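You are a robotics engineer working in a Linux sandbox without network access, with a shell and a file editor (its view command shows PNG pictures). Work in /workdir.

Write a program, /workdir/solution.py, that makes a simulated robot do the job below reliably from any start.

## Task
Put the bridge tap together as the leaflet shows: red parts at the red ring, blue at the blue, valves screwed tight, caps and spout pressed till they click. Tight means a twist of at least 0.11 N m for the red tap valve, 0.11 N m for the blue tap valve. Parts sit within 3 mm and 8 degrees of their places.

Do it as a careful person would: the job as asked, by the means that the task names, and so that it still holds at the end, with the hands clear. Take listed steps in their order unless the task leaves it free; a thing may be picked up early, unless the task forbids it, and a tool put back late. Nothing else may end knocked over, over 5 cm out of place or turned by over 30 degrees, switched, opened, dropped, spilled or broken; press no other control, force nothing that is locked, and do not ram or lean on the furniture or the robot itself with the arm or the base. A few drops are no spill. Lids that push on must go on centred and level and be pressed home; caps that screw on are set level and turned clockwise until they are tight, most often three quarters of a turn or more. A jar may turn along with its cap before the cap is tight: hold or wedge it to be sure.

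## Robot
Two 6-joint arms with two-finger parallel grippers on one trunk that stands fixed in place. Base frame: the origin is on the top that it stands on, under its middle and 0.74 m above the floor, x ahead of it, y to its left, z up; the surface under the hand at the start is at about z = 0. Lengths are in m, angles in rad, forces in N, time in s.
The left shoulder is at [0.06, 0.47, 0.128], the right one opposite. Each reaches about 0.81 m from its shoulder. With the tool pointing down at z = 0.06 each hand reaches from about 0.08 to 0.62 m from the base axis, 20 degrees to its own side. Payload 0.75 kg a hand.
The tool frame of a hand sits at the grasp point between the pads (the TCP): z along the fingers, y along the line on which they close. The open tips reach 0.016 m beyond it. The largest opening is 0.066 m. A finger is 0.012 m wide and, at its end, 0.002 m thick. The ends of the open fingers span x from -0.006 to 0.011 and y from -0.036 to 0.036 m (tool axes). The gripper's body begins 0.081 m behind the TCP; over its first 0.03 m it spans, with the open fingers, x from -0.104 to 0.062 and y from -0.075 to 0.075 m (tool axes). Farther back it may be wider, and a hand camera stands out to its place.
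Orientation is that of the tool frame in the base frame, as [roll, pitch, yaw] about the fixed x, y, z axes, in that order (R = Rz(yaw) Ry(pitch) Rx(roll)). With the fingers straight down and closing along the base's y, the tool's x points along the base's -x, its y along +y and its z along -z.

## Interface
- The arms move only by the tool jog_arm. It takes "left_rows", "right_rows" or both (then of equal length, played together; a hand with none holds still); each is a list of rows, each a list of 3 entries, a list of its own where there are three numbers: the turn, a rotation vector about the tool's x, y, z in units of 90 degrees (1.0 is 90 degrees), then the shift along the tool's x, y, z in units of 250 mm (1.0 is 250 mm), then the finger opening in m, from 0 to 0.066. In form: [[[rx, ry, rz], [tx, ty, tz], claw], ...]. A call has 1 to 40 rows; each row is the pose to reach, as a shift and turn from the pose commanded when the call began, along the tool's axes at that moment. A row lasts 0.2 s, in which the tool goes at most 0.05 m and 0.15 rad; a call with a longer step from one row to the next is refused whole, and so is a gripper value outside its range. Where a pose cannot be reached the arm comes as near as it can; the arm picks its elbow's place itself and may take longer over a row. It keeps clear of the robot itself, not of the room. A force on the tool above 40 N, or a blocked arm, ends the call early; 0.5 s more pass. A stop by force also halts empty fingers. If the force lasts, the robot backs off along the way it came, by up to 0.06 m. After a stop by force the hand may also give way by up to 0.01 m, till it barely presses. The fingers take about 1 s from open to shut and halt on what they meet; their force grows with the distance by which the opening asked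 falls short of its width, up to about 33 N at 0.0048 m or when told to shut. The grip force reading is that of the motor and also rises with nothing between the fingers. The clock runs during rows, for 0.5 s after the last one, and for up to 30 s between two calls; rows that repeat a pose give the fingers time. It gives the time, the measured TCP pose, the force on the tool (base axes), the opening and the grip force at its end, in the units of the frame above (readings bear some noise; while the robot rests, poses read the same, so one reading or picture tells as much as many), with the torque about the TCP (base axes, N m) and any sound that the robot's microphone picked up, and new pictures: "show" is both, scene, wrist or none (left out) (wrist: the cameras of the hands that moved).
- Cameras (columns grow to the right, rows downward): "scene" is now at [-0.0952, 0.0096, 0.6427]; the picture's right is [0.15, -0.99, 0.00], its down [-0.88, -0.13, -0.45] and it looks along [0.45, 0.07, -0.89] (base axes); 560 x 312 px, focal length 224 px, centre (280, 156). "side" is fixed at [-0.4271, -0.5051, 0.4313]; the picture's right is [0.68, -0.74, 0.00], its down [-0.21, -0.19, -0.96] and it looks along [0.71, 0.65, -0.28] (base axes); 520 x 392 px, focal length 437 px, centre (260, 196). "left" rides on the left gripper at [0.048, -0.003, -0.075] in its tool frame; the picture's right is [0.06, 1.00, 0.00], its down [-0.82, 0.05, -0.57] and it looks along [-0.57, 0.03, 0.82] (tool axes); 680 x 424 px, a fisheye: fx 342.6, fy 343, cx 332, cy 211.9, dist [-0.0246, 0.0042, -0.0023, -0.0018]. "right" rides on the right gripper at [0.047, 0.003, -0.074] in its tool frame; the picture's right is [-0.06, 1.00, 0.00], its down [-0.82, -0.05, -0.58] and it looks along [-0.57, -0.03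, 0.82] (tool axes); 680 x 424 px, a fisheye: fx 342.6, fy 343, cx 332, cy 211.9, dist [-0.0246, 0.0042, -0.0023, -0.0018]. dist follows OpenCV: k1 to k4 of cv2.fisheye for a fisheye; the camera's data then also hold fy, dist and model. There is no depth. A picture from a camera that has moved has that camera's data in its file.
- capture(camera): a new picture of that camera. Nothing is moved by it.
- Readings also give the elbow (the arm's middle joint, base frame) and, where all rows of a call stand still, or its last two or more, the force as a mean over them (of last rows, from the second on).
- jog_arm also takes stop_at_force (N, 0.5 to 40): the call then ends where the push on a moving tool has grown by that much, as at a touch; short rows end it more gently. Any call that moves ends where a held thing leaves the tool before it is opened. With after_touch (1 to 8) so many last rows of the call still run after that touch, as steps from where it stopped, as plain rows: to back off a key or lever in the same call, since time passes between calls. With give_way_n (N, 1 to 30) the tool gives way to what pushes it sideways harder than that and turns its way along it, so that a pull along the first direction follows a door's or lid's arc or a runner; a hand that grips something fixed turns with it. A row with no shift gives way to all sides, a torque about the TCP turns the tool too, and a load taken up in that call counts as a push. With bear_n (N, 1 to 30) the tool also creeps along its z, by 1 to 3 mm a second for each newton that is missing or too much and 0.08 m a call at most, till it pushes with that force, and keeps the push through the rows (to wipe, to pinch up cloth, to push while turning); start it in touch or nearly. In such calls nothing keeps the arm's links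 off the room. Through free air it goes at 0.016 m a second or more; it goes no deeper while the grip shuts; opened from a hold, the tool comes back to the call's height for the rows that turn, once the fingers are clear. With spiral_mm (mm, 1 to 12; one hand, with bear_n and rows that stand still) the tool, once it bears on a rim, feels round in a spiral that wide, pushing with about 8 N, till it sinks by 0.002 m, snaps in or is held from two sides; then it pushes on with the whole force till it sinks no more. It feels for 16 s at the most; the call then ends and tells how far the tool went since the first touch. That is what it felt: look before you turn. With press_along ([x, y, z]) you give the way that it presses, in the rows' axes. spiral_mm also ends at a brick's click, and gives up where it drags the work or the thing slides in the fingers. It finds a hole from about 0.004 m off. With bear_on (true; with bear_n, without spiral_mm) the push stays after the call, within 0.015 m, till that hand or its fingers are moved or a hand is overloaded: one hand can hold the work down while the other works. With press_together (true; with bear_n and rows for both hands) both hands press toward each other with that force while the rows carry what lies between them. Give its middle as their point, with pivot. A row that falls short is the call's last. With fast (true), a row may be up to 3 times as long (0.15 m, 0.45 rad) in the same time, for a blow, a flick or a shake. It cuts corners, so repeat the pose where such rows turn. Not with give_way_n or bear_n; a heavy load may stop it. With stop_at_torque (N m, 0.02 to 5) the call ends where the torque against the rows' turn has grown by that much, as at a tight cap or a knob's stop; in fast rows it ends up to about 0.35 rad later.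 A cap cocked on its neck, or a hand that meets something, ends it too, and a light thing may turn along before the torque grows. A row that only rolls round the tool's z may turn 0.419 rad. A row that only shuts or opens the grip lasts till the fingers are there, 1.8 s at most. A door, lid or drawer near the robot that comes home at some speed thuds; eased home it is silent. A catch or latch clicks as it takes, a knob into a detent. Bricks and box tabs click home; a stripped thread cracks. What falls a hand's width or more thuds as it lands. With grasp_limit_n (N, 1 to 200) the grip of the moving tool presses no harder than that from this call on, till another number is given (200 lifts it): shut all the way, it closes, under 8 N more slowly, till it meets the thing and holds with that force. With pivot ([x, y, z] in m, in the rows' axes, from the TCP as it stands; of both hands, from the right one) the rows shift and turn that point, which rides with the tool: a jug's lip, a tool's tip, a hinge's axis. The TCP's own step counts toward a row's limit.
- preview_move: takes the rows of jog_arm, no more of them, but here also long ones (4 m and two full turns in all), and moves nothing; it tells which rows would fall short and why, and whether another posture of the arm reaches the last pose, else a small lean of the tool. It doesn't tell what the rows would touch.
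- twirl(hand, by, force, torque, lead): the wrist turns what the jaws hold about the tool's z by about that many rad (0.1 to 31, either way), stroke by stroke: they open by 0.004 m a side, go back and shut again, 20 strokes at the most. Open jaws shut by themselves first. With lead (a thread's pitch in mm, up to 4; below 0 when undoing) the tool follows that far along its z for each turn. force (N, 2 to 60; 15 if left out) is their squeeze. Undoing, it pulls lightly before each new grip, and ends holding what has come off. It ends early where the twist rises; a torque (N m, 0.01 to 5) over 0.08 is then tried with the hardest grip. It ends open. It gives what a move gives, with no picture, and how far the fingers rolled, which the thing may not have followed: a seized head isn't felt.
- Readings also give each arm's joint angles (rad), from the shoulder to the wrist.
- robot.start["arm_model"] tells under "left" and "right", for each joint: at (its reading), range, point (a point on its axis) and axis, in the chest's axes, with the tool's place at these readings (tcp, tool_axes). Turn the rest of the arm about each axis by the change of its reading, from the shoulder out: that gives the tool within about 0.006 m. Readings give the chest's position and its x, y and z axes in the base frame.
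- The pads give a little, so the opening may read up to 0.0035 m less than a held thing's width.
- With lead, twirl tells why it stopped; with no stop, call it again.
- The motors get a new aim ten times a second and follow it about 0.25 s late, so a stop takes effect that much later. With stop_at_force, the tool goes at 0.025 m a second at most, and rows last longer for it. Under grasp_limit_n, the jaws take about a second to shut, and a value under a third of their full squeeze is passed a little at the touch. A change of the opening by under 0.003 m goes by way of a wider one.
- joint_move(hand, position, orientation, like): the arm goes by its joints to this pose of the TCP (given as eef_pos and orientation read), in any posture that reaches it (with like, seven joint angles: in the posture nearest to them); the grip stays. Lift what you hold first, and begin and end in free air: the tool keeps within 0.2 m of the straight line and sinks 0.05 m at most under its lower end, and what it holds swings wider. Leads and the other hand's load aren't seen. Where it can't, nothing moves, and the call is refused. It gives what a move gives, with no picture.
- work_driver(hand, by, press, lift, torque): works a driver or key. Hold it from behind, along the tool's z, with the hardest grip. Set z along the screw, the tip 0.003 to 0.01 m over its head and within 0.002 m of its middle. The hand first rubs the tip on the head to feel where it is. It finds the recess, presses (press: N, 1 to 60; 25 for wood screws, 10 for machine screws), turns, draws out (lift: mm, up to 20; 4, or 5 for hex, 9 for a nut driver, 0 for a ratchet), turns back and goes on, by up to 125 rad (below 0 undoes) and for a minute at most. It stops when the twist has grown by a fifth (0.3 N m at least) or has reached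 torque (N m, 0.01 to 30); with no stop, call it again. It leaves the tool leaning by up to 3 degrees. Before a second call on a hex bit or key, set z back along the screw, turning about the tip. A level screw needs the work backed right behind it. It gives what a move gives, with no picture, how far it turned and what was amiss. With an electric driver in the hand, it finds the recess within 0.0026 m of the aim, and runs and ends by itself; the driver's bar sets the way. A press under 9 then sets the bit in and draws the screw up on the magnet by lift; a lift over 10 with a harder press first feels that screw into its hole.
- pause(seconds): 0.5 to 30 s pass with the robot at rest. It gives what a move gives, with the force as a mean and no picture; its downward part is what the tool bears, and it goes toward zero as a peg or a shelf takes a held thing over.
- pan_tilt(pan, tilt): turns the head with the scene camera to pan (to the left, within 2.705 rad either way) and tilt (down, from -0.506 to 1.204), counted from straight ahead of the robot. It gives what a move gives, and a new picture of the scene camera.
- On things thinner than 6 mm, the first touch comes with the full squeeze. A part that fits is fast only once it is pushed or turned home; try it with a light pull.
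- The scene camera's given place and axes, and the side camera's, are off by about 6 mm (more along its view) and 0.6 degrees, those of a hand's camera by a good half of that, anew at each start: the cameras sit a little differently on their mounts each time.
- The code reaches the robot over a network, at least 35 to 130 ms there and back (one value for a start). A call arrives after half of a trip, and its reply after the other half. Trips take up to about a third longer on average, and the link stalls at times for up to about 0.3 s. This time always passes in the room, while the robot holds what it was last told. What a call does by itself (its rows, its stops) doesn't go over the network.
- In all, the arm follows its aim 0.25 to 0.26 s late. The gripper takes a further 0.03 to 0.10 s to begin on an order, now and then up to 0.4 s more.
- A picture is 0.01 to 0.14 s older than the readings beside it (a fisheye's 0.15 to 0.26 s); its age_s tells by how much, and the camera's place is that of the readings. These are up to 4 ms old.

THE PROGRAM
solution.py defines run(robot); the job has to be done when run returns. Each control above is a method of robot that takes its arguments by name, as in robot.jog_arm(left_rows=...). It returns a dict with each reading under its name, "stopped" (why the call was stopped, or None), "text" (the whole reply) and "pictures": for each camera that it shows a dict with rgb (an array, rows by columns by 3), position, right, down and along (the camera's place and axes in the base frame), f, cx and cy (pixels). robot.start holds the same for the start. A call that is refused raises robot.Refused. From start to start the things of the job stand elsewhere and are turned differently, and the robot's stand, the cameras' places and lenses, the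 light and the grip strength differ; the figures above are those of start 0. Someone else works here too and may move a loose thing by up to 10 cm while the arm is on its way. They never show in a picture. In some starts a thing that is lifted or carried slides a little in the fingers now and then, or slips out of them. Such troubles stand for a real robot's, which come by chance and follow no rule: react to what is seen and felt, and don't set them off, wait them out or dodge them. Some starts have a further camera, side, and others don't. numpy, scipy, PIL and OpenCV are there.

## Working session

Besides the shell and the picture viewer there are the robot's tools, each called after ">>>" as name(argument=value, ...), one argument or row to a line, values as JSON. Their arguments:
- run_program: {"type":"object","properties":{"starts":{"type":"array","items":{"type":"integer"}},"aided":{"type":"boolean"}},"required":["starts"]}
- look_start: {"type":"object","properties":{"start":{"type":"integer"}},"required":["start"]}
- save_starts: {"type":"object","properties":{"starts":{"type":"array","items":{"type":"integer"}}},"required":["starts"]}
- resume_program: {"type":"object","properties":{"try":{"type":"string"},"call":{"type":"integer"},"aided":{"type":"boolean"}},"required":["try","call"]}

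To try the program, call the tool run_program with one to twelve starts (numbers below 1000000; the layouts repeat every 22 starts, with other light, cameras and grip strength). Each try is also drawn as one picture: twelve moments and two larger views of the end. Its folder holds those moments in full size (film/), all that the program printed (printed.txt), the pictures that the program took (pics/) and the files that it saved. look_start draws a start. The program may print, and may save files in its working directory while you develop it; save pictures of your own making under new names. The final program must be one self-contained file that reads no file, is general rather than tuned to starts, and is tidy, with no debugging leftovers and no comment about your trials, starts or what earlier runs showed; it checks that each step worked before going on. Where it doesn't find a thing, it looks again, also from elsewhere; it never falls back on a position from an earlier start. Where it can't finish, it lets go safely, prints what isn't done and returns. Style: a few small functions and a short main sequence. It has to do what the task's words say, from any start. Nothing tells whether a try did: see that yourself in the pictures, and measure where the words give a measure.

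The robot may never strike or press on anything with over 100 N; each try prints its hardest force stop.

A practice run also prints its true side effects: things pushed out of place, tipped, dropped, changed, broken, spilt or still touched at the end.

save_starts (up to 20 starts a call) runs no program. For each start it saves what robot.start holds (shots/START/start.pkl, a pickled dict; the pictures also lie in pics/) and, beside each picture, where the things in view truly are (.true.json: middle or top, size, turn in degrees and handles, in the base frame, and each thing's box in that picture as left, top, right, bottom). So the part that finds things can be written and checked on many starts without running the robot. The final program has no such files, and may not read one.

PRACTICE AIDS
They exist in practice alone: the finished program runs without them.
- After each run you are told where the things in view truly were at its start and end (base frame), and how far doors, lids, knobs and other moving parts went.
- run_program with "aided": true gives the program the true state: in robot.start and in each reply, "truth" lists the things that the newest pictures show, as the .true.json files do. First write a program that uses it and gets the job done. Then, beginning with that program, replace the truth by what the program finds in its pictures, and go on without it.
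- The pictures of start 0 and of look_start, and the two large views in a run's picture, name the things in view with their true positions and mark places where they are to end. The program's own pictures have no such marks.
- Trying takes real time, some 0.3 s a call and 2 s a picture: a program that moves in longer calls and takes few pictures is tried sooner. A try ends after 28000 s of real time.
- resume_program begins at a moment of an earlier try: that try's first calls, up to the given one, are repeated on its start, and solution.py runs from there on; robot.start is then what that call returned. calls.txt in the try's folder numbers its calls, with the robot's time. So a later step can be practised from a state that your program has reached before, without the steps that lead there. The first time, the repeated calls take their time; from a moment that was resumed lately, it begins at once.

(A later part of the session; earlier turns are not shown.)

```bash
cd /workdir && cat src/22_models.py src/30_view.py
```

```text
POSTS = {"blue": frame([0.075, 0, 0.0862]), "red": frame([-0.075, 0, 0.0862])}
SOCKET = frame([0, 0, 0.0942])
BLOCK_RIM = polyline(np.array([(1, 1, 1), (-1, 1, 1), (-1, -1, 1), (1, -1, 1), (1, 1, 1)]) * (0.135, 0.0797, 0.0388), 0.015)
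BODY = Shape([lathe([(27.3, -43), (27.3, -40.7), (20, -36)], post, 0.6) for post in POSTS.values()]
             + [lathe([(19, -36), (19, -10)], post, 0) for post in POSTS.values()]
             + [lathe([(20.1, -10), (20.1, 0), (10.3, 0), (10.3, -1)], post) for post in POSTS.values()]
             + [lathe([(16, -2), (16, 0), (9.35, 0), (9.35, -1)], SOCKET), lathe([(16, -40), (16, -2)], SOCKET, 0),
                lathe([(10, -60), (10, 60)], frame([0, 0, 0.063], [0, np.pi / 2, 0]), 0)],
             np.stack([BLOCK_RIM[:-1], BLOCK_RIM[1:]], 1))
VALVE = Shape([lathe([(0, 0), (6.5, 0), (8.3, 2), (8.4, 19), (9.8, 20), (9.8, 28)]), lathe([(12, 28), (12, 40)], weight=0),
               lathe([(11, 40), (10.7, 40), (10.7, 48), (9.8, 50), (8, 51), (3.9, 51)]),
               lathe([(4, 51), (4, 80), (3.6, 81.3), (2.8, 82), (0, 82)])])
SHROUD = Shape([lathe([(13.7, 1), (13.7, 0), (19, 0), (18.5, 17), (16.5, 22), (12, 25), (8, 26)]),
                lathe([(8, 26), (4.7, 26), (4.7, 25)], weight=4)])
HEAD = Shape([lathe([(4.4, 1), (4.4, 0), (10, 0), (11.2, 3), (10.5, 16), (8.8, 20), (4.4, 20), (4.4, 19)])]
             + [lathe([(3.2, 11), (3, 18), (4.9, 25), (4.6, 27), (3, 29), (0, 29)],
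                      about("z", turn) @ frame([0, 0, 0.0125], [0, np.pi / 2, 0])) for turn in np.arange(4) * np.pi / 2])
CAP = Shape([lathe([(0, 0), (9.6, 0), (9.6, 10.5), (8.4, 13.3), (5, 15), (0, 15.5)])])
ARCH = frame([0, -0.055, 0.112]) @ about("x", np.linspace(0, np.pi, 40)) @ frame([0, 0.055, 0])
SPOUT = Shape([lathe([(0, 0), (8, 0), (9, 1), (9, 29), (14, 29), (14, 38), (9, 44)], weight=2), lathe([(9, 44), (9, 112)]),
               Tube(ARCH, np.full(len(ARCH), 0.009)), lathe([(9, 0), (9, 7), (10.5, 7), (10.5, 26), (0, 26)], ARCH[-1])])

FINGER_EDGES = MM * np.array([[(14.3, 15.3, -15.7), (7.3, 1.2, 18.1)], [(7.3, 0.1, 16.0), (-1.3, 0.1, 15.9)],
                              [(-2.0, 0.1, 15.7), (-24.1, 6.2, -45.1)], [(6.8, 3.8, -26.1), (8.5, 7.0, -40.9)],
                              [(9.7, 6.6, -43.6), (15.5, 7.1, -49.6)], [(15.5, 7.9, -55.8), (3.5, 7.6, -55.9)]])
FINGER_COVER = MM * polyline([(-2, 0, 17), (7, 0, 19), (15, 15, -15), (19, 25, -28), (22, 45, -36), (22, 150, -36),
                              (-100, 150, -90), (-42, 10, -90), (-24, 6, -45), (-2, 0, 17)], 8)


class Fingers:
    """The edges of the open fingers, in the tool's frame."""

    def __init__(self, opening):
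        self.opening = opening

    def outline(self, eye):
        counts = (14, 6, 20, 5, 5, 6)
        points = np.concatenate([np.linspace(*edge, 2 * n + 1)[1::2] for edge, n in zip(FINGER_EDGES, counts)])
        course = np.repeat(unit(FINGER_EDGES[:, 1] - FINGER_EDGES[:, 0]), counts, axis=0)
        return [np.concatenate([half, half * (1, -1, 1)]) for half in (points + (0, self.opening / 2, 0), course)]


# ---------------------------------------------------------------- pictures

def camera_pose(picture):
    axes = np.transpose([picture["right"], picture["down"], picture["along"]])
    return frame(picture["position"], Rotation.from_matrix(axes).as_rotvec())


def sample(image, pixels, method=cv2.INTER_LINEAR):
    pixels = np.asarray(pixels, np.float32)
    values = cv2.remap(image, pixels.reshape(-1, pixels.shape[-2], 2), None, method)
    return values.reshape(pixels.shape[:-1] + image.shape[2:])


class View:
    """A picture, the pose of its camera, its edges and the part of it that nothing hides."""

    def __init__(self, picture, pose):
        self.lens, self.pose, self.blurred = picture, pose, {}
        self.focus = np.array([picture["f"], picture.get("fy", picture["f"])])
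        self.centre = np.array([picture["cx"], picture["cy"]])
        rgb = np.asarray(picture["rgb"], np.float32)
        self.rgb = rgb / max(np.percentile(rgb.mean(2), 70), 1)
        light = np.log(cv2.GaussianBlur(self.rgb, (0, 0), 0.7).mean(2) + 0.5)
        colour = np.log(cv2.GaussianBlur(self.rgb, (0, 0), 1.2) + 0.25)
        features = np.dstack([1.5 * light, 4 * (colour[..., 0] - colour[..., 1]), 3 * (colour[..., 1] - colour[..., 2])])
        self.slopes = [cv2.Sobel(features, -1, *order, scale=1 / 8) for order in ((1, 0), (0, 1))]
        self.free = np.pad(np.ones(np.array(light.shape) - 6, np.float32), 3)
        if "dist" in picture:
            self.free *= length(np.dstack(np.indices(light.shape)[::-1]) - self.centre) < picture["f"]

    def widening(self, angle):
        return np.polyval(np.r_[self.lens["dist"][::-1], 1], np.minimum(angle, 1.3) ** 2)

    def pixels(self, points):
        local = apply(inverse(self.pose), points)
        angle = np.arctan2(length(local[..., :2]), local[..., 2])
        radius = angle * self.widening(angle) if "dist" in self.lens else np.tan(np.minimum(angle, 1.5))
        return self.centre + self.focus * unit(local[..., :2]) * radius[..., None]

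    def hide(self, polygon):
        corners = [np.round(polygon).astype(np.int32)]
        cv2.fillPoly(self.free, corners, 0)
        cv2.polylines(self.free, corners, True, 0, 7)
        self.blurred = {}

    def edges(self, blur):
        """The edges' strength and direction, as vectors of the doubled angle."""
        if not self.blurred:
            x, y = self.slopes
            xx, xy, yy = (x * x).sum(2), (x * y).sum(2), (y * y).sum(2)
            self.blurred[0] = np.dstack([xx - yy, 2 * xy]) * (self.free / (xx + yy + 0.05 ** 2))[..., None]
        if blur not in self.blurred:
            self.blurred[blur] = cv2.GaussianBlur(self.blurred[0], (0, 0), blur)
        return self.blurred[blur]

    def nearest_edges(self, pixels, normals, reach):
        """For each contour point, how far along its normal the best edge lies, and how clear it is."""
        steps = np.arange(-reach, reach + 0.1, 0.25)
        probes = pixels[:, None] + normals[:, None] * steps[:, None]
        slope = length(sum(sample(self.slopes[i], probes, cv2.INTER_CUBIC) * normals[:, i, None, None] for i in (0, 1)))
        peaks = np.pad((slope[:, 1:-1] > slope[:, :-2]) & (slope[:, 1:-1] >= slope[:, 2:]), ((0, 0), (1, 1)))
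        clear = peaks * sample(self.free, probes) * slope ** 2 / (slope ** 2 + 0.04 ** 2)
        best = (clear * np.sqrt(slope) * np.exp(-(steps / reach) ** 2)).argmax(1)
        return steps[best], clear[np.arange(len(best)), best]


class Fit:
    """The pose near a guess at which a shape's contours lie on the picture's edges.

    spread is the guess's uncertainty in mm and degrees, along the guess's axes or the pivot's.
    quality is the share of the visible contour that has found an edge.
    """

    def __init__(self, view, shape, guess, spread, pivot=None):
        self.view, self.shape, self.guess, self.pivot = view, shape, guess, pivot
        self.spread = np.multiply(spread, np.repeat([MM, DEG], 3))
        self.change = np.zeros(6)
        self.search()
        for reach in (4, 3, 2, 2):
            self.refine(reach)

    @property
    def pose(self):
        return nudged(self.guess, self.change * self.spread, self.pivot)

    def contour(self):
        """The contour's pixels, its normals, and the pixels' motion for each unit of change."""
        pose = self.pose
        points, course = self.shape.outline(origin(inverse(pose) @ self.view.pose))
        pixels = self.view.pixels(apply(pose, points))
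        normals = unit(self.view.pixels(apply(pose, points + 1e-4 * course)) - pixels)[:, ::-1] * (1, -1)
        near = nudged(self.guess, (self.change + 0.01 * np.eye(6)) * self.spread, self.pivot)
        return pixels, normals, 100 * (self.view.pixels([apply(other, points) for other in near]) - pixels)

    def search(self, count=1000):
        """Evolves a crowd of poses on ever sharper edges."""
        random = np.random.default_rng(0)
        crowd = random.normal(size=(2 * count, 6))
        pixels, normals, motion = self.contour()
        coarsest = np.clip(np.round(min(length(pixels.std(0)), length(motion).max()) / 5), 2, 8)
        for blur in np.minimum((8, 8, 4, 4, 4, 2, 2, 2, 1, 1), coarsest):
            x, y = normals.T
            moved = pixels + np.tensordot(crowd - self.change, motion, 1)
            score = np.tensordot(sample(self.view.edges(blur), moved), np.c_[x * x - y * y, 2 * x * y])
            best = crowd[np.argsort(-score * np.exp(-0.01 * (crowd ** 2).sum(1)))[:count // 20]]
            self.change = best[0]
            pixels, normals, motion = self.contour()
            a, b, c = random.choice(best, (3, count))
            young = a + (b - c) * random.uniform(0, 0.75, (count, 1)) + random.normal(0, 0.01 * blur, (count, 6))
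            crowd = np.concatenate([best, young])

    def refine(self, reach):
        pixels, normals, motion = self.contour()
        effect = (motion * normals).sum(-1).T
        gaps, clear = self.view.nearest_edges(pixels, normals, reach)
        step = np.zeros(6)
        for _ in range(8):
            weights = clear / (1 + (3 * (gaps - effect @ step) / reach) ** 2)
            certainty = effect.T @ (effect * weights[:, None]) / 4 + np.eye(6)
            step = np.linalg.solve(certainty, effect.T @ (weights * gaps) / 4 - self.change)
        self.change = self.change + step
        self.doubt = np.linalg.inv(certainty) * np.outer(self.spread, self.spread)
        self.quality = weights.sum() / max(sample(self.view.free, pixels).sum(), 0.2 * len(pixels))
```

```bash
cd /workdir && cat src/40_arm.py src/50_bench.py
```

```text
# ---------------------------------------------------------------- the arms

UPPER_ARM, FOREARM, HAND, CRANK = 0.30585, 0.3, 0.1997, 0.19595
OPEN = 0.066


class Arm:
    """One arm. Its poses and joints are true ones: the readings with the joints' offsets added."""

    def __init__(self, robot, name):
        self.robot, self.name, self.reply = robot, name, robot.start
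        self.shoulder = np.array([0.06, 0.47 if name == "left" else -0.47, 0.128])
        self.offsets, self.slack, self.trim = np.zeros(6), np.zeros(3), np.zeros(3)
        self.aim, self.sure, self.goal, self.claw = self.read_pose, False, self.joints, OPEN
        self.given_mount = self.mount = inverse(self.read_pose) @ camera_pose(robot.start["pictures"][name])

    def forward(self, joints):
        waist, lift, bend, twist, pitch, roll = np.moveaxis(joints, -1, 0)
        return (frame(self.shoulder) @ about("z", waist) @ about("y", lift + CRANK) @ frame(UPPER_ARM * UP)
                @ about("y", bend - CRANK) @ frame(FOREARM * UP)
                @ about("z", twist) @ about("y", pitch) @ about("z", roll) @ frame(HAND * UP))

    def solve(self, pose):
        """The joints for a pose; where it is too far, those of the stretched arm."""
        wrist = origin(pose) - HAND * pose[..., :3, 2] - self.shoulder
        bend = np.arccos(np.clip((length(wrist) ** 2 - UPPER_ARM ** 2 - FOREARM ** 2) / (2 * UPPER_ARM * FOREARM), -1, 1))
        lift = (np.arctan2(length(wrist[..., :2]), wrist[..., 2])
                - np.arctan2(FOREARM * np.sin(bend), UPPER_ARM + FOREARM * np.cos(bend)))
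        hand = about("y", -lift - bend) @ about("z", -bearing(wrist)) @ pose
        return np.stack([bearing(wrist), lift - CRANK, bend + CRANK, bearing(hand[..., 2]), lean(hand),
                         np.arctan2(hand[..., 2, 1], -hand[..., 2, 0])], -1)

    def reading(self, what):
        return self.reply[f"{self.name}_{what}"]

    @property
    def read_pose(self):
        return frame(self.reading("eef_pos"), Rotation.from_euler("xyz", self.reading("orientation")).as_rotvec())

    @property
    def joints(self):
        return self.solve(self.read_pose) + self.offsets

    @property
    def pose(self):
        return self.forward(self.joints)

    def aim_for(self, joints, slack):
        """What to ask for, so that weight and friction leave the arm there; slack is the way each big joint last turned."""
        out = UPPER_ARM * np.sin(joints[1] + CRANK) + FOREARM * np.sin(joints[1] + joints[2])
        lag = 1e-3 * (np.array([0, 43 * out, 8]) - slack * (1.2, 31 * out, 7))
        return frame(self.trim) @ self.forward(joints - self.offsets - np.r_[lag, 0, 0, 0])

    def follow(self, path, **options):
        """Goes through joint values. Tells whether nothing stopped it."""
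        aims = [self.aim]
        for joints in path:
            self.slack = np.clip(self.slack + (joints - self.goal)[:3] / 0.002, -1, 1)
            self.goal = joints
            step = difference(self.aim_for(joints, self.slack), aims[-1])
            count = int(max(length(step[:3]) / 0.047, length(step[3:]) / 0.145)) + 1
            aims.extend(nudged(aims[-1], np.outer(np.arange(1, count + 1) / count, step)))
        for first in range(0, len(aims) - 1, 40):
            rows = [[(step[3:] / (np.pi / 2)).tolist(), (step[:3] / 0.25).tolist(), float(self.claw)]
                    for step in difference(np.array(aims[first + 1:first + 41]), aims[first])]
            self.reply = self.robot.jog_arm(**{f"{self.name}_rows": rows}, **options)
            if self.reply["stopped"] or "out of reach" in self.reply["text"]:
                self.aim, self.sure, self.goal, self.trim = self.read_pose, False, self.joints, np.zeros(3)
                return False
        self.aim = aims[-1]
        return True

    def line(self, pose, pace=0.025, **options):
        """Goes straight to a pose, at most pace a row."""
        start = self.forward(self.goal)
        step = difference(pose, start)
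        shares = eased(max(length(step[:3]) / pace, length(step[3:]) / 0.1))
        return self.follow(self.solve(nudged(start, np.outer(shares, step))), **options)

    def swing(self, pose):
        """Goes to a pose by the joints."""
        turn, self.trim = self.solve(pose) - self.goal, np.zeros(3)
        poses = self.forward(self.goal + np.outer(np.linspace(0, 1, 11), turn))
        steps = difference(poses[1:], poses[:-1])
        shares = eased(10 * max(length(steps[:, :3]).max() / 0.04, length(steps[:, 3:]).max() / 0.13))
        self.follow(self.goal + np.outer(shares, turn))

    def settle(self, tolerance=0.5 * MM):
        """In free air: makes up for what the tool has come to rest beside its goal."""
        for _ in range(6):
            miss = (origin(self.pose) - origin(self.forward(self.goal))) * (1, 1, 0)
            if length(miss) < tolerance:
                return
            self.trim = self.trim - 0.8 * miss
            self.follow([self.goal])

    def reset(self):
        """In free air: gives the robot an aim that is known."""
        self.goal, self.slack, self.trim = self.joints, np.zeros(3), np.zeros(3)
        self.aim, self.sure = self.aim_for(self.goal, self.slack), True
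        self.reply = self.robot.joint_move(hand=self.name, position=origin(self.aim).tolist(),
                                           orientation=Rotation.from_matrix(self.aim[:3, :3]).as_euler("xyz").tolist(),
                                           like=list(self.reading("joint angles")))

    def grip(self, opening, **options):
        self.claw = opening
        self.follow([self.goal], **options)
        return self.reading("grip_width")

    def look(self):
        """A new view of the hand's camera, without the fingers."""
        picture = self.robot.capture(camera=self.name)["pictures"][self.name]
        self.seen_from = self.solve(camera_pose(picture) @ inverse(self.given_mount))
        tool = self.forward(self.seen_from + self.offsets)
        view = View(picture, tool @ self.mount)
        for side in (1, -1):
            view.hide(view.pixels(apply(tool, (FINGER_COVER + (0, self.reading("grip_width") / 2, 0)) * (1, side, 1))))
        return view

    def find_mount(self):
        """Measures where the camera sits on the hand by the outline of the open fingers."""
        view = View(self.robot.capture(camera=self.name)["pictures"][self.name], self.given_mount)
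        fit = Fit(view, Fingers(self.reading("grip_width")), np.eye(4), (3, 3, 4, 0.3, 0.3, 0.3))
        self.mount = inverse(fit.pose) @ self.given_mount
        return fit


def eased(rows):
    """Shares of a way that takes so many rows at full pace, with a slow start and end."""
    steps = np.r_[0.3, np.ones(int(rows)), 0.5, 0.2, 0.05]
    return np.cumsum(steps) / steps.sum()


def pointing(place, heading, tilt=0.0):
    """The tool at a place, fingers down and then raised by tilt toward the heading."""
    return frame(place) @ about("z", heading) @ about("y", np.pi - tilt)


# ---------------------------------------------------------------- the bench

class Bench:
    """The robot and what is known of the table. A Kalman filter holds the joints' offsets and the body's place."""

    def __init__(self, robot):
        self.robot = robot
        self.arms = [Arm(robot, "left"), Arm(robot, "right")]
        self.state = np.zeros(15)
        self.doubt = np.diag(np.r_[[0.015, 0.02, 0.02, 0.05, 0.05, 0.05] * 2, 0.01, 0.01, 0.04] ** 2)
        self.arms[0].offsets, self.arms[1].offsets = self.state[:6], self.state[6:12]

    @property
    def body(self):
        return on_table(*self.state[12:])

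    def learn(self, arm, fit):
        """Takes in a sighting of the body."""
        seen, first = arm.mount @ inverse(fit.view.pose) @ fit.pose, 6 * self.arms.index(arm)

        def mismatch(state):
            return difference(arm.forward(arm.seen_from + state[first:first + 6]) @ seen, on_table(*state[12:]))

        noise = fit.doubt + np.diag(np.repeat([0.7 * MM, 0.25 * DEG], 3) ** 2)
        state = self.state
        for _ in range(3):
            effect = np.transpose([mismatch(state + step) - mismatch(state) for step in 1e-5 * np.eye(15)]) / 1e-5
            gain = self.doubt @ effect.T @ np.linalg.inv(effect @ self.doubt @ effect.T + noise)
            state = self.state - gain @ (mismatch(state) + effect @ (self.state - state))
        self.state[:] = state
        self.doubt -= gain @ effect @ self.doubt


def on_table(x, y, yaw):
    return frame([x, y, 0], yaw * UP)
```

```bash
cd /workdir && cat dev/rec.py dev/aid.py dev/mech.py
```

```text
# ======================= dev harness
import pickle, builtins, time, traceback
np.set_printoptions(precision=1, suppress=True, linewidth=200)
NPIC={}; LOG=[]; FITS=[]; OUT=open('out.txt','w')
def note(*a): builtins.print(*a,file=OUT,flush=True)
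def print(*a):
    builtins.print(*a); note('PRINT',*a)
def pstr(p): return '%s r%s'%(origin(p)*1e3,np.degrees(Rotation.from_matrix(p[:3,:3]).as_rotvec()))
def dstr(d): return '%s %s'%(d[:3]*1e3,np.degrees(d[3:]))
SKIP=('stops so far','time_s','left_','right_','chest','head pan','left joints','right joints')
class Rec:
    def __init__(s, robot):
        s.r=robot; s.start=robot.start; s.Refused=robot.Refused; s.truth=robot.start.get('truth'); s.arms={}
        LOG.append(('start',{},robot.start))
    def __getattr__(s,name):
        f=getattr(s.r,name)
        def g(**k):
            out=f(**k); LOG.append((name,k,{**out,'pictures':{c:{a:b for a,b in p.items() if a!='rgb'} for c,p in out.get('pictures',{}).items()}}))
            for c,p in out.get('pictures',{}).items(): NPIC[c]=NPIC.get(c,0)+1; p['id']='%s%d'%(c[0].upper(),NPIC[c])
            if out.get('pictures') and out.get('truth') is not None: s.truth=out['truth']
            h=k.get('hand') or ('left' if 'left_rows' in k else 'right' if 'right_rows' in k else None)
            extra=[l for l in out['text'].split('\n') if not l.startswith(SKIP)] if h else ''
            opts={a:b for a,b in k.items() if not a.endswith('rows') and a not in('position','orientation','like','hand')}
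            if h: note('  #%d t%.0f'%(len(LOG)-1,out['time_s']),name[:5],h[0],len(k.get(h+'_rows',())),opts or '',np.array(out[h+'_eef_pos'])*1e3,'F',out[h+'_force'],'Tz',out[h+'_ft_torque'][2],'w%.1f'%(out[h+'_grip_width']*1e3),out[h+'_gripper_force'],extra or '')
            else: note('  #%d'%(len(LOG)-1),name,[p['id'] for p in out.get('pictures',{}).values()],opts if name!='capture' else '')
            return out
        return g
def record(fit,label=''):
    FITS.append(dict(id=fit.view.lens.get('id'),label=label,q=fit.quality,pix=fit.contour()[0],pose=fit.pose,cam=fit.view.pose,guess=fit.guess))
    note('   fit',label,fit.view.lens.get('id'),'q%.2f'%fit.quality,pstr(fit.pose),'chg',dstr(fit.change*fit.spread),'sd',dstr(np.sqrt(np.diag(fit.doubt))))
    return fit
VIEWS={}
_vinit=View.__init__
def vinit(self,picture,pose):
    _vinit(self,picture,pose); VIEWS[picture.get('id')]=({a:b for a,b in picture.items() if a!='rgb'},pose)
View.__init__=vinit
def things(truth,name): return [t for t in truth if name in t['name']]
KEEP={}
def run(robot):
    r=Rec(robot); t=time.process_time()
    try: main(r)
    except Exception: note(traceback.format_exc()); raise
    finally:
        note('cpu',time.process_time()-t)
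        pickle.dump(dict(log=LOG,fits=FITS,views=VIEWS,keep=KEEP),open('log.pkl','wb'))

def park(arm):
    arm.swing(pointing(arm.shoulder*(1,1,0)+(0.26,0,0.3),0))
def heading(arm,p): return bearing(np.asarray(p)-arm.shoulder)
def above(arm,p,z,turn=0,tilt=0,rmax=0.585):
    """pose above p, drawn in till reachable"""
    p=np.array([p[0],p[1],z]); h=heading(arm,p)
    while True:
        T=pointing(p,h+turn,tilt)
        if length(origin(T)-HAND*T[:3,2]-arm.shoulder)<rmax: return T
        p=p-0.005*np.array([np.cos(h),np.sin(h),0])
def see_body(B,arm,spread=(8,8,8,3,3,3),learn=True):
    f=record(Fit(arm.look(),BODY,B.body,spread),'body')
    if f.quality>0.35 and learn:
        B.learn(arm,f); note('   off',np.degrees(arm.offsets).round(2).tolist(),'body',B.state[12:]*[1e3,1e3,57.3])
    return f
def setup(r,which=(0,1)):
    B=Bench(r); b=things(r.start['truth'],'body')[0]; B.state[12:]=[*b['centre'][:2],np.radians(b['yaw'])]
    for arm in B.arms:
        arm.reset(); arm.swing(above(arm,origin(arm.pose),0.3)); park(arm)
        record(arm.find_mount(),'fingers')
    r.capture(camera='scene'); B.truth=r.truth
    for i in which:
        arm=B.arms[i]; c=origin(B.body); u=unit((c-arm.shoulder)*(1,1,0))
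        arm.swing(above(arm,c,0.28))
        for k,(p,z,turn,tilt) in enumerate([(c,0.2,0,0),(c-0.15*u,0.17,0,0.35),(c,0.16,1.2,0),(c,0.16,-1.2,0)]):
            arm.swing(above(arm,p,z,turn,tilt))
            if k==0:
                f=record(Fit(arm.look(),BODY,B.body,(10,10,10,3,3,3),pivot=arm.pose@frame(-HAND*UP)),'body'); B.learn(arm,f)
            else: see_body(B,arm)
        arm.swing(above(arm,c,0.28))
        if i!=which[-1]: park(arm)
    KEEP['state']=B.state; KEEP['mount']=[a.mount for a in B.arms]
    return B
def err(arm,label=''):
    note('      at',origin(arm.pose)*1e3,'err',label,(origin(arm.pose)-origin(arm.forward(arm.goal)))*1e3)
_follow=Arm.follow
def follow(self,*a,**k):
    ok=_follow(self,*a,**k); err(self); return ok
Arm.follow=follow

def tr(r,name): note('   truth',[(t['centre'],t['yaw'],t['tilt'],t['foot_top_z']) for t in things(r.truth,name)+things(r.truth,'body')])
def pick(r,B,A,name,S,z,k=0,tilt=0,h=None):
    t=things(B.truth,name)[k]; c=np.array([*t['centre'][:2],t['foot_top_z'][0]]); note('==',t)
    if h is None: h=heading(A,c)
    if 'head' in name: h+=wrapped(np.radians(t['yaw']+45)-h,np.pi/2)
    P=frame(c,(h-np.pi/4*('head' in name))*UP); g=pointing(z*UP,np.pi/4*('head' in name),tilt)@frame([-0.0025,0,-0.012])
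    A.claw=OPEN; A.swing(above(A,c,0.22)); A.reset()
    A.swing(raised(P@g,0.06))
    f=record(Fit(A.look(),S,P,(4,4,2,1,1,3*(S is HEAD))),name); P=f.pose
    if f.quality<0.2:
        A.swing(above(A,c,0.22)); park(A); r.capture(camera='scene'); B.truth=r.truth; return pick(r,B,A,name,S,z,k,tilt)
    A.line(raised(P@g,0.03)); A.line(P@g)
    A.grip(0)
    A.line(raised(P@g,0.12))
    f=record(Fit(A.look(),S,A.pose@inverse(g),(3,0.7,2,1,3,2*(S is HEAD)),pivot=A.pose),'held '+name); tr(r,name)
    return A.mount@inverse(f.view.pose)@f.pose
def target(A,body,seat,held,turn=0):
    T=body@seat; tool=T@inverse(held); h=heading(A,origin(T))+turn
    return T@about('z',h-(bearing(tool[:3,1])-np.pi/2))@inverse(held)
def spiral(A,n=10,mm=4,**k):
    A.follow([A.goal]*2,bear_n=n,spiral_mm=mm,press_along=(A.pose[:3,:3].T@-UP).tolist(),**k)
def valve(r,B,A,col):
    name=col+' tap valve'; held=pick(r,B,A,name,VALVE,0.037)
    seat=POSTS[col]@frame(-0.028*UP)
    G=target(A,B.body,seat,held); A.swing(above(A,origin(A.pose),0.22)); A.swing(above(A,origin(G),0.2)); A.line(raised(G,0.04))
    G=target(A,see_body(B,A,(4,4,4,1,1,1),False).pose,seat,held); note('seated tool',pstr(G))
    A.line(raised(G,0.032)); A.line(raised(G,0.015),0.005); A.look(); tr(r,name)
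    A.line(raised(G,0.002),0.004); A.look(); tr(r,name)
    return origin(G@held)
def strokes(r,B,A,c,name):
    h=heading(A,c); z=0.055; A.grip(0.036); A.line(pointing(c+z*UP,h))
    for k in range(14):
        A.claw=0.036; A.follow([A.goal]*2); A.swing(pointing(c+z*UP,h+np.pi/3)); A.grip(0)
        ok=A.follow(A.goal+np.outer(np.linspace(0,2*np.pi/3,17)[1:],np.eye(6)[5]),stop_at_torque=0.15); z-=0.0006
        if not ok and not A.follow(A.goal+np.outer(np.linspace(0,1,31)[1:],np.eye(6)[5]),stop_at_torque=0.3): break
    A.grip(0.05); A.line(raised(A.pose,0.07)); A.look(); tr(r,name)
SPINDLE=VALVE.tubes[3].moved(frame(-0.028*UP))

def sink(A,goal,heights):
    for h in heights:
        A.line(raised(goal,h),0.003)
        lag=(origin(A.pose)-origin(goal))[2]-h
        if lag>0.0025 and A.reading('force')[2]>7: break
    return h+lag
def thread_on(A,seated,entry,name,tries=20,force=False):
    spots=np.random.default_rng(0).normal(size=(600,3))*(0.0018,0.0018,0); near=np.exp(-(length(spots-spots[:,None])/0.0016)**4); chance=np.ones(600)
    for i in range(tries):
        goal=frame(spots[np.argmax(near@chance)])@seated
        A.line(raised(goal,entry+0.012),0.008); A.line(raised(goal,entry+0.008),0.003)
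        A.trim=A.trim-0.6*(origin(A.pose)-origin(goal))*(1,1,0)
        h=sink(A,goal,entry+np.array([0.002,-0.001,-0.004,-0.007,-0.010]))
        at=origin(A.pose)-origin(seated)
        note('PECK',name,(origin(goal)-origin(seated))*1e3,(at-entry*UP)*1e3,A.reading('force'),[l for l in A.reply['text'].split('\n') if not l.startswith(SKIP)])
        if force: A.look(); tr(A.robot,name)
        if h<entry-0.006 and not force or force and i>5 and h<entry-0.0015: return goal
        chance*=1-0.8*np.exp(-(length(spots-at*(1,1,0))/0.0016)**4)
    return goal
def mount(r,B,A,name,S,zg,col,zs,enter,under,k=0,tilt=0):
    held=pick(r,B,A,name,S,zg,k,tilt)
    seat=POSTS[col]@frame(zs*UP); clear=0.054-zs
    G=target(A,B.body,seat,held); A.swing(above(A,origin(A.pose),0.22,0,tilt)); A.swing(above(A,origin(G),0.21,0,tilt)); A.line(raised(G,clear+0.015)@frame([-0.032*(tilt==0),0,0]))
    v=A.look(); post=B.body@POSTS[col]
    if S is CAP: post=frame(origin(post),B.hyaw*UP)
    f=record(Fit(v,S,v.pose@inverse(A.mount)@held,(1,1,1,1,1,2*(S is HEAD))),'held'); held=A.mount@inverse(v.pose)@f.pose; note('HELD',pstr(held))
    for t in S.tubes: v.hide(cv2.convexHull(v.pixels(apply(f.pose,t.grid.reshape(-1,3))).astype(np.float32))[:,0])
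    post=record(Fit(v,under,post,(2,2,1,.5,.5,5*(S is CAP))),'stack').pose
    G=target(A,post,frame(zs*UP),held); note('seated tool',pstr(G))
    A.line(raised(G,clear+0.012))
    H=thread_on(A,G,enter,name,force=S is CAP)
    for z in (0.012,0.006)*(S is not CAP)+(0,-0.004)+(-0.008,-0.012,-0.016,-0.02,-0.025)*(S is CAP):
        A.line(raised(H,z),0.004); note('PUSH',z,(origin(A.pose)-origin(G))*1e3,A.reading('force'),[l for l in A.reply['text'].split('\n') if not l.startswith(SKIP)],{k:v for k,v in A.reply.items() if 'sound' in k})
    A.look(); tr(r,name); B.hyaw=bearing((A.pose@held)[:3,0])
    A.line(A.pose); A.grip(A.reading('grip_width')+0.015); A.line(raised(A.pose,0.05)); A.look(); tr(r,name)
    A.swing(above(A,origin(A.pose),0.24,0,tilt))
```

```bash
cd /workdir && cat dev/e8.py dev/e9.py dev/e10.py; cat tools/lib.py tools/o.sh tools/pics.py tools/fits.py tools/d3.py; ls runs | tail -30
```

```text
def main(r):
    B=setup(r,(1,0)); L,R=B.arms
    strokes(r,B,L,valve(r,B,L,'red'),'red tap')
    mount(r,B,L,'shroud',SHROUD,0.012,'red',0,0.030,Shape([t.moved(frame(-0.028*UP)) for t in VALVE.tubes[1:]]))
    mount(r,B,L,'head',HEAD,0.012,'red',0.026,0.028,Shape([SPINDLE]+SHROUD.tubes))
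    park(L)
    mount(r,B,R,'red index',CAP,0.009,'red',0.046,0.008,Shape([SPINDLE]+[t.moved(frame(0.026*UP)) for t in HEAD.tubes]),tilt=0.5)
    t=things(B.truth,'spout')[0]; c=np.array(t['centre']); note(t)
    R.swing(above(R,c,0.3)); R.look()
    for h,d,z,tilt in ((1.55,0.10,0.25,0.5),(1.55,0.12,0.15,0.7),(1.0,0.12,0.18,0.6)):
        R.swing(pointing([c[0]-d*np.cos(h),c[1]-d*np.sin(h),z],h,tilt)); R.look()

def said(A): return [l for l in A.reply['text'].split('\n') if not l.startswith(SKIP)]
def sink(A,goal,heights,limit=8):
    for h in heights:
        A.line(raised(goal,h),0.003)
        if A.reading('force')[2]>limit or 'snap' in A.reply['text']: break
    return (origin(A.pose)-origin(goal))[2]
def main(r):
    B=setup(r,(1,)); L,R=B.arms; A=R
    t=things(B.truth,'spout')[0]; y=np.radians(t['yaw']); P=frame([*t['centre'][:2],0.014],y*UP)@frame([0,0.0535,0])
    far=length((origin(B.body)-R.shoulder)[:2])>0.5
    g=pointing(0.068*UP,np.pi,0.9)@frame([-0.0025,0,-0.006]) if far else pointing(0.112*UP,-np.pi/2,0)@frame([-0.0025,0,0])
    R.swing(above(R,origin(P),0.3))
    for a in (2.6,3.4):
        R.swing(P@pointing(0.1*UP,a,0.4)@frame([0.03,0,-0.2])); P=record(Fit(R.look(),SPOUT,P,(5,5,2,.3,.3,3)),'spout').pose
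    R.swing(above(R,origin(P),0.3)); R.swing(P@g@frame([0,0,-0.11])); 
    P=record(Fit(R.look(),SPOUT,P,(3,3,2,.5,.5,2)),'spout').pose
    R.line(P@g@frame([0,0,-0.03])); R.line(P@g); R.grip(0); R.look(); tr(r,'spout')
    R.line(raised(P@g,0.04),0.005); R.line(raised(P@g,0.11))
    held=inverse(g)
    def refit(held,k=1):
        v=A.look(); tool=v.pose@inverse(A.mount)
        f=record(Fit(v,SPOUT,tool@held,k*np.array((1,.5,1,1,2,1)),pivot=tool@frame([0,0,.008])),'held'); tr(r,'spout'); return inverse(tool)@f.pose,v,f
    held,v,f=refit(held,1.5)
    S=frame(origin(B.body@SOCKET)-0.029*UP,(heading(R,origin(B.body))-(np.pi if far else -np.pi/2))*UP); seat=inverse(B.body)@S
    G=S@inverse(held)
    R.swing(raised(G,0.06)); R.line(raised(G,0.045)); R.line(frame(-0.05*unit((origin(G)-R.shoulder)*(1,1,0))*(1 if far else -.4))@raised(G,0.045))
    held,v,f=refit(held)
    for t in SPOUT.tubes[:2]: v.hide(cv2.convexHull(v.pixels(apply(f.pose,t.grid.reshape(-1,3))).astype(np.float32))[:,0])
    S=record(Fit(v,BODY,B.body,(2,2,2,.5,.5,.5),pivot=B.body@SOCKET),'stack').pose@seat
    spots=np.random.default_rng(0).normal(size=(600,3))*(0.002,0.002,0); near=np.exp(-(length(spots-spots[:,None])/0.0016)**4); chance=np.ones(600); entry=0.029; n=0
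    for i in range(20):
        goal=frame(spots[np.argmax(near@chance)])@S@inverse(held)
        A.line(raised(goal,entry+0.012),0.008); held,v,f=refit(held,.5)
        goal=frame(spots[np.argmax(near@chance)])@S@inverse(held)
        A.line(raised(goal,entry+0.008),0.003); A.trim=A.trim-0.5*(origin(A.pose@held)-origin(goal@held))*(1,1,0)
        A.line(raised(goal,entry+0.004),0.003); a0=origin(A.pose@held)-origin(S)
        h=sink(A,goal,entry+np.array([0.001,-0.002,-0.005,-0.008,-0.011]),7)
        at=origin(A.pose@held)-origin(S)
        note('PECK spout',(a0-entry*UP)*1e3,(at-entry*UP)*1e3,A.reading('force'),said(A))
        chance*=1-0.8*np.exp(-(length(spots-a0*(1,1,0))/0.0016)**4)
        if h<entry-0.006:
            n+=1
            if n==3 or i>10: break
    H=goal
    for z in np.arange(0.015,-0.03,-0.004):
        A.line(raised(H,z),0.004); note('PUSH %.3f'%z,(origin(A.pose@held)-origin(S))*1e3,A.reading('force'),said(A))
        if 'heard' in A.reply['text']: break
    refit(held); H=A.forward(A.goal)
    for a in (-.1,-.3,-.6):
        A.follow(A.solve(S@about('z',np.linspace(a/2,a,8))@inverse(S)@H)); A.look(); tr(r,'spout'); note('PUSH turn',A.reading('ft_torque'),A.reading('force'),said(A))
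    A.grip(0.05); A.line(A.pose@frame([0,0,-0.05])); A.look(); tr(r,'spout')

def shot(r,A,label):
    v=A.look(); KEEP.setdefault('shots',[]).append((v.lens['id'],label,r.truth)); return v
def closeup(r,B,t,label):
    c=np.array(t['centre']); A=min(B.arms,key=lambda a:length((c-a.shoulder)[:2])); d=length((c-A.shoulder)[:2])
    if d>0.66 or c[2]<-0.02 or d<0.12: return
    use(B,A); sp=things(B.truth,'spout'); near=sp and length((c-sp[0]['centre'])[:2])<0.16 or 'spout' in t['name'] or 'board' in t['name']
    A.claw=OPEN
    T=pointing([c[0],c[1],0.02],heading(A,c),0.35*(d>0.52))@frame([0.02+0.02*bool(near),0,-0.21 if near else -0.14])
    if A.name=='right': A.swing(above(A,origin(A.pose),0.25)); A.swing(above(A,origin(T),0.25))
    A.swing(T); shot(r,A,(label,t))
    if not A.sure: A.reset()
def use(B,A):
    if getattr(B,'cur',A) is not A: B.cur.swing(above(B.cur,origin(B.cur.pose),0.28)); park(B.cur)
    B.cur=A
def scene(r,B,label):
    B.cur.swing(above(B.cur,origin(B.cur.pose),0.28)); park(B.cur)
    p=r.pan_tilt(pan=0,tilt=1.0)['pictures']['scene']; View(p,camera_pose(p)); KEEP.setdefault('shots',[]).append((p['id'],label,r.truth)); B.truth=r.truth
def main(r):
    B=setup(r,(1,0)); L,R=B.arms; B.cur=L
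    scene(r,B,('scene',None))
    for t in sorted(B.truth,key=lambda t:-t['centre'][1]):
        if any(k in t['name'] for k in ('valve','head','index','spout','board')): closeup(r,B,t,'close')
    rng=np.random.default_rng(int(origin(B.body)[0]*1e6))
    todo=[(L,'shroud',SHROUD,.012),(L,'head',HEAD,.012),(L,'tap valve',VALVE,.037),(R,'index',CAP,.009)]
    done=[]
    for A,name,S,z in todo:
        T=things(B.truth,name)
        def room(t): return min([length(np.subtract(t['centre'],o['centre'])[:2]) for o in B.truth if o is not t and 'board' not in o['name']])*(t['tilt']<3)*(0.2<length((t['centre']-A.shoulder)[:2])<0.5)
        k=int(np.argmax([room(t) for t in T]))
        if room(T[k])<(0.12 if A is R else 0.06): continue
        use(B,A); c=np.array([*T[k]['centre'][:2],T[k]['foot_top_z'][0]]); h=heading(A,c)
        if S is HEAD: h+=wrapped(np.radians(T[k]['yaw']+45)-h,np.pi/2)
        P=frame(c,(h-np.pi/4*(S is HEAD))*UP); g=pointing(z*UP,np.pi/4*(S is HEAD),0)@frame([-0.0025,0,-0.012])
        A.claw=OPEN; A.swing(above(A,origin(A.pose),0.25)); A.swing(above(A,c,0.25)); A.swing(raised(P@g,0.06))
        f=record(Fit(shot(r,A,('pre',T[k])),S,P,(4,4,2,1,1,3*(S is HEAD))),name); P=f.pose
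        if f.quality<0.2: continue
        A.line(P@g); A.grip(0); A.line(raised(P@g,0.18)); shot(r,A,('held',T[k])); A.line(raised(P@g,0.18)@about('y',-rng.uniform(0,.7))); A.grip(OPEN); done.append(name)
        if not A.sure: A.reset()
    old=B.truth; scene(r,B,('scene2',None))
    for t in sorted(B.truth,key=lambda t:-t['centre'][1]):
        if any(k in t['name'] for k in ('valve','head','index')) and min(length(np.subtract(t['centre'],o['centre'])) for o in old)>0.008: closeup(r,B,t,'dropped')
    if abs(origin(B.body)[1]-0.203)<0.02:
        B.cur.swing(above(B.cur,origin(B.cur.pose),0.28)); park(B.cur)
        c=np.array([0.33,0.17,0.22]); L.claw=0.02
        R.swing(pointing([0.33,-0.16,0.27],np.pi/2,1.15))
        for h in (0,-np.pi/2,-np.pi*.99):
            L.swing(pointing(c,h)); shot(r,R,('hand',None)); KEEP.setdefault('hand',[]).append(L.pose)
import glob,pickle,sys,os,json
sys.path.insert(0,'/workdir/tools')
exec(compile(''.join(open(f).read() for f in sorted(glob.glob('/workdir/src/*.py'))),'/workdir/solution.py','exec'))
from mont import mont
np.set_printoptions(precision=2,suppress=True,linewidth=190)
def rdir(r): return sorted(glob.glob(f'/workdir/runs/{r}*' if '_' in str(r) else f'/workdir/runs/*_start{r}'))[-1] if not str(r).startswith(('runs','/')) else r
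_L={}
def load(r):
    if r not in _L: _L[r]=pickle.load(open(rdir(r)+'/log.pkl','rb'))
    return _L[r]
def img(r,i): return cv2.imread(sorted(glob.glob(f'{rdir(r)}/pics/*_'+dict(L='left',R='right',S='scene')[i[0]]+'.png'),key=lambda f:int(f.split('/')[-1].split('_')[0]))[int(i[1:])])
def getview(r,i):
    lens,pose=load(r)['views'][i]; return View({**lens,'rgb':img(r,i)[...,::-1]},pose)
def overlay(im,pix,size=300,pad=15,col=(0,255,0),dots=True):
    if size is None: k=1; lo=np.zeros(2); out=im.copy()
    else:
        p=np.clip(pix,0,im.shape[1::-1]); c=(p.min(0)+p.max(0))/2; h=(p.max(0)-p.min(0)).max()/2+pad; k=size/(2*h); lo=c-h
        out=cv2.warpAffine(im,np.array([[k,0,-lo[0]*k],[0,k,-lo[1]*k]]),(size,size),flags=cv2.INTER_CUBIC)
    if dots:
        for u in (pix-lo)*k: cv2.circle(out,tuple(np.round(u).astype(int)),1,col,-1)
    return out
def pstr(p): return '%s r%s'%((origin(p)*1e3).round(1),np.degrees(Rotation.from_matrix(p[:3,:3]).as_rotvec()).round(1))
def dstr(d): return '%s %s'%((d[:3]*1e3).round(1),np.degrees(d[3:]).round(1))
def bgr(v): return np.ascontiguousarray(v.lens['rgb'][...,::-1])
def rays(v,pix):
    u=(np.asarray(pix,float)-v.centre)/v.focus; r=length(u); a=np.arctan(r)
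    if 'dist' in v.lens:
        for _ in range(8): a=r/v.widening(a)
    return np.concatenate([unit(u)*np.sin(a)[...,None],np.cos(a)[...,None]],-1)@v.pose[:3,:3].T
def flat(v,c,xr,zr,k=10,up=UP,gamma=.7,grid=True):
    c=np.array(c,float); side=unit(np.cross(c-origin(v.pose),up))
    X,Z=np.meshgrid(np.arange(xr[0]*k,xr[1]*k)/k,np.arange(zr[1]*k,zr[0]*k,-1)/k)
    im=sample(bgr(v),v.pixels(c+MM*(X[...,None]*side+Z[...,None]*up)),cv2.INTER_CUBIC); im=(255*(im/255.)**gamma).astype(np.uint8); g=im.copy()
    if not grid: return im
    for x in range(-300,300,5): cv2.line(g,(int((x-xr[0])*k),0),(int((x-xr[0])*k),9999),(0,255,0) if x%10==0 else (200,200,200),1)
    for z in range(-300,300,5):
        cv2.line(g,(0,int((zr[1]-z)*k)),(9999,int((zr[1]-z)*k)),(0,255,0) if z%10==0 else (200,200,200),1)
    im=cv2.addWeighted(im,.75,g,.25,0)
    for z in range(-300,300,10): cv2.putText(im,str(z),(0,int((zr[1]-z)*k)),0,.4,(0,255,255),1)
    return im
#!/bin/bash
# o.sh START FROM [TO]
d=$(ls -d /workdir/runs/*_start$1 | tail -1); sed -n "/${2:-.}/,/${3:-^cpu}/p" $d/out.txt | python3 -c "
import sys,re
t=sys.stdin.read()
t=re.sub(r' \[[-0-9. ]*\] (F .*)\n +at',r' \1 at',t); t=re.sub(r'\n +truth',' truth',t); t=re.sub(r' +',' ',t); t=t.replace('jog_a ','').replace('[ ','[').replace(', ',',')
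t=re.sub(r' #\d+ capture \S+ *\n(?= fit)','',t); t=re.sub(r' sd \[[^]]*\] \[[^]]*\]','',t)
print(t)" | cut -c1-${W:-420}
from lib import *
r=sys.argv[1]; sc=float(sys.argv[2]); ids=sys.argv[3:]
mont([img(r,i) for i in ids],min(len(ids),int(1540/(680*sc))),labels=ids,scale=sc)
from lib import *
import re
r=sys.argv[1]; pat=sys.argv[2] if len(sys.argv)>2 else ''; size=int(sys.argv[3]) if len(sys.argv)>3 else 300
F=[f for f in load(r)['fits'] if re.search(pat,f['label']+' '+str(f['id']))][:40]
mont([overlay(img(r,f['id']),f['pix'],size or None) for f in F],min(len(F),1500//size if size else 3),labels=['%s %s %.2f'%(f['id'],f['label'],f['q']) for f in F],scale=1 if size else .75)
from lib import *
ims=[]
for r in (23,33,39,43):
    i=load(r)['keep']['shots'][0][0]; v=getview(r,i)
    c=np.log(cv2.GaussianBlur(v.rgb,(0,0),1.0)+0.1); t=np.dstack([c[...,0]-c[...,1],c[...,0]-c[...,2]])
    G=np.dstack(np.meshgrid(np.linspace(.1,.5,40),np.linspace(-.4,.4,40),[0])); m=np.median(sample(t,v.pixels(G)).reshape(-1,2),0); t-=m; print(m)
    o=np.clip(np.dstack([-t[...,1]*2,-t[...,1]*2*(t[...,1]<-.2),t[...,0]*2])*255,0,255).astype(np.uint8)
    ims+=[bgr(v),o]
mont(ims,2,scale=1.25)
005_start1
005_start22
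005_start3
006_start4
007_start0
008_start0
009_start22
010_start0
011_start0
012_start0
013_start0
014_start0
015_start0
016_start0
017_start0
017_start20
018_start14
018_start20
019_start26
019_start37
020_start23
020_start25
020_start28
020_start31
020_start33
020_start38
020_start39
020_start41
020_start42
020_start43
```

View /workdir/start0/pics/000_scene.png

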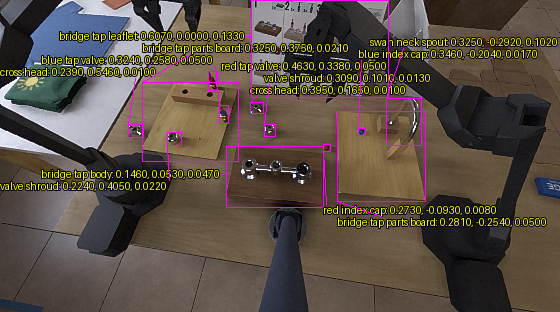

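```bash
cd /workdir && cat tools/d1.py tools/d2.py; cat shots/0/pics/*scene.true.json | head -60; ls shots/0 shots/0/pics
```

```text
from lib import *
from multiprocessing import Pool
RUNS=[23,25,26,28,31,33,37,38,39,41,42,43]
def shape(t): return SHROUD if 'shroud' in t['name'] else HEAD if 'head' in t['name'] else CAP if 'index' in t['name'] else VALVE if 'valve' in t['name'] else SPOUT if 'spout' in t['name'] else None
def work(r):
    D=load(r); K=D['keep']; L=D['log']
    class R: start=L[0][2]
    arms={'L':Arm(R,'left'),'R':Arm(R,'right')}; obs=[]
    b=[t for t in L[0][2]['truth'] if 'body' in t['name']][0]; TB=on_table(*b['centre'][:2],np.radians(b['yaw']))
    def add(i,f,T,kind):
        A=arms[i[0]]; q=A.solve(camera_pose(f.view.lens)@inverse(A.given_mount))
        obs.append(dict(id=i,q=q,seen=K['mount']['LR'.index(i[0])]@inverse(f.view.pose)@f.pose,T=T,doubt=f.doubt,kind=kind,quality=f.quality))
    for f in D['fits']:
        if f['label']=='body': add(f['id'],Fit(getview(r,f['id']),BODY,f['pose'],(4,4,4,2,2,2)),TB,'body')
    for i,(l,t),TT in K['shots']:
        if l in('close','pre','dropped') and shape(t) and t['tilt']==0 and any(length(np.subtract(o['centre'],t['centre']))<0.002 for o in TT):
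            S=shape(t); T=frame([*t['centre'][:2],t['foot_top_z'][0]],np.radians(t['yaw'])*UP)@frame([0,0.0535*(S is SPOUT),0]); v=getview(r,i)
            y=2 if S in (HEAD,SPOUT) else 0.01
            f=Fit(v,S,T,(6,6,5,1,1,y)); f=Fit(v,S,f.pose,(5,5,10,2,2,y))
            if f.quality>0.3: add(i,f,T,t['name'].split()[-1])
    return obs
if __name__=='__main__':
    with Pool(2) as p: pickle.dump(dict(zip(RUNS,p.map(work,RUNS))),open('/workdir/v/obs.pkl','wb'))
from lib import *
O=pickle.load(open('/workdir/v/obs.pkl','rb'))
class R: start=load(23)['log'][0][2]
arms={'L':Arm(R,'left'),'R':Arm(R,'right')}
def model(A,q,p):
    a=q[1]+CRANK; b=q[1]+q[2]; hz=A.forward(q)[:3,2]; h=hz[0]*np.cos(q[0])+hz[1]*np.sin(q[0])
    out2=FOREARM*np.sin(b)+0.05*h; out=UPPER_ARM*np.sin(a)*1.4+out2
    return frame(p[9:12]*.1)@A.forward(q+p[:6]+np.array([0,p[6]*out,p[7]*out2,0,0,0]))@frame([p[8]*.1,p[13]*.1,p[12]*.1])
def res(A,obs,p,raw=False):
    out=[]
    for o in obs:
        P=model(A,o['q'],p)@o['seen']; d=difference(P,o['T'])
        if raw: out.append(np.r_[origin(P)-origin(o['T']),d[3:]]); continue
        C=o['doubt']+np.diag(np.r_[[.7*MM]*2,(1 if o['kind']=='body' else 3)*MM,[(0.3 if o['kind']=='body' else 5)*DEG]*3]**2)
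        out.append(np.linalg.solve(np.linalg.cholesky(C),d))
    return np.array(out)
for name,free in eval(sys.argv[1]):
    tot=[];P=[];raw={}
    for r in O:
        for a in 'LR':
            obs=[o for o in O[r] if o['id'][0]==a]; idx=list(range(6))+free
            def full(x): p=np.zeros(16); p[idx]=x; return p
            s=least_squares(lambda x:np.r_[res(arms[a],obs,full(x)).ravel(),x/0.08],np.zeros(len(idx)),loss='soft_l1',f_scale=2)
            tot.append(s.cost); P.append(s.x)
            for o,d in zip(obs,res(arms[a],obs,full(s.x),True)): raw.setdefault(o['kind'],[]).append(d[:3]*1e3)
    P=np.array(P)*1e3; print(name,'cost',round(np.sum(tot)),*[(P[i::2].mean(0).round(0).astype(int).tolist(),P[i::2].std(0).round(0).astype(int).tolist()) for i in (0,1)])
    if 1:
        print(*[(k,np.median(v,0).round(1).tolist(),(1.48*np.median(abs(v-np.median(v,0)),0)).round(1).tolist()) for k,v in raw.items()])
{"time_s": 0.0, "things": [{"name": "bridge tap body", "centre": [0.146, 0.053, 0.047], "size": [0.27, 0.16, 0.094], "yaw": -87.0, "tilt": 0, "foot_top_z": [0.0, 0.094], "box": [226, 146, 323, 207]}, {"name": "valve shroud", "centre": [0.224, 0.405, 0.022], "size": [0.038, 0.036, 0.026], "yaw": -171.0, "tilt": 0, "foot_top_z": [0.009, 0.035], "box": [167, 132, 181, 145]}, {"name": "cross head", "centre": [0.395, 0.165, 0.01], "size": [0.058, 0.058, 0.02], "yaw": -121.0, "tilt": 0, "foot_top_z": [0.0, 0.02], "box": [250, 102, 263, 113]}, {"name": "valve shroud", "centre": [0.309, 0.101, 0.013], "size": [0.038, 0.036, 0.026], "yaw": 78.0, "tilt": 0, "foot_top_z": [0.0, 0.026], "box": [264, 124, 275, 136]}, {"name": "cross head", "centre": [0.239, 0.546, 0.01], "size": [0.058, 0.058, 0.02], "yaw": 67.0, "tilt": 0, "foot_top_z": [0.0, 0.02], "box": [128, 124, 143, 137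]}, {"name": "red tap valve", "centre": [0.463, 0.338, 0.05], "size": [0.022, 0.025, 0.082], "yaw": 130.0, "tilt": 0, "foot_top_z": [0.009, 0.091], "box": [208, 71, 217, 90]}, {"name": "red index cap", "centre": [0.273, -0.093, 0.008], "size": [0.019, 0.019, 0.015], "yaw": 113.0, "tilt": 0, "foot_top_z": [0.0, 0.015], "box": [323, 144, 330, 151]}, {"name": "blue tap valve", "centre": [0.324, 0.258, 0.05], "size": [0.022, 0.025, 0.082], "yaw": 72.0, "tilt": 0, "foot_top_z": [0.009, 0.091], "box": [219, 105, 228, 123]}, {"name": "blue index cap", "centre": [0.346, -0.204, 0.017], "size": [0.019, 0.019, 0.015], "yaw": 106.0, "tilt": 0, "foot_top_z": [0.009, 0.024], "box": [358, 128, 365, 135]}, {"name": "swan neck spout", "centre": [0.325, -0.292, 0.102], "size": [0.028, 0.135, 0.176], "yaw": -87.0, "tilt": 0, "foot_top_z": [0.014, 0.19], "box": [386, 98, 421, 145]}, {"name": "bridge tap parts board", "centre": [0.325, 0.375, 0.021], "size": [0.25, 0.3, 0.041], "yaw": -90.0, "tilt": 0, "foot_top_z": [0.0, 0.041], "box": [142, 82, 238, 161]}, {"name": "bridge tap parts board", "centre": [0.281, -0.254, 0.05], "size": [0.25, 0.3, 0.1], "yaw": -87.0, "tilt": 0, "foot_top_z": [0.0, 0.1], "box": [337, 111, 425, 201]}, {"name": "bridge tap leaflet", "centre": [0.607, 0.0, 0.133], "size": [0.42, 0.193, 0.265], "yaw": -90.0, "tilt": 0, "foot_top_z": [0.0, 0.265], "box": [251, 0, 388, 97]}]}shots/0:
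pics
start.pkl

shots/0/pics:
000_left.json
000_left.png
000_left.true.json
000_right.json
000_right.png
000_right.true.json
000_scene.json
000_scene.png
000_scene.true.json
000_side.json
000_side.png
000_side.true.json
```

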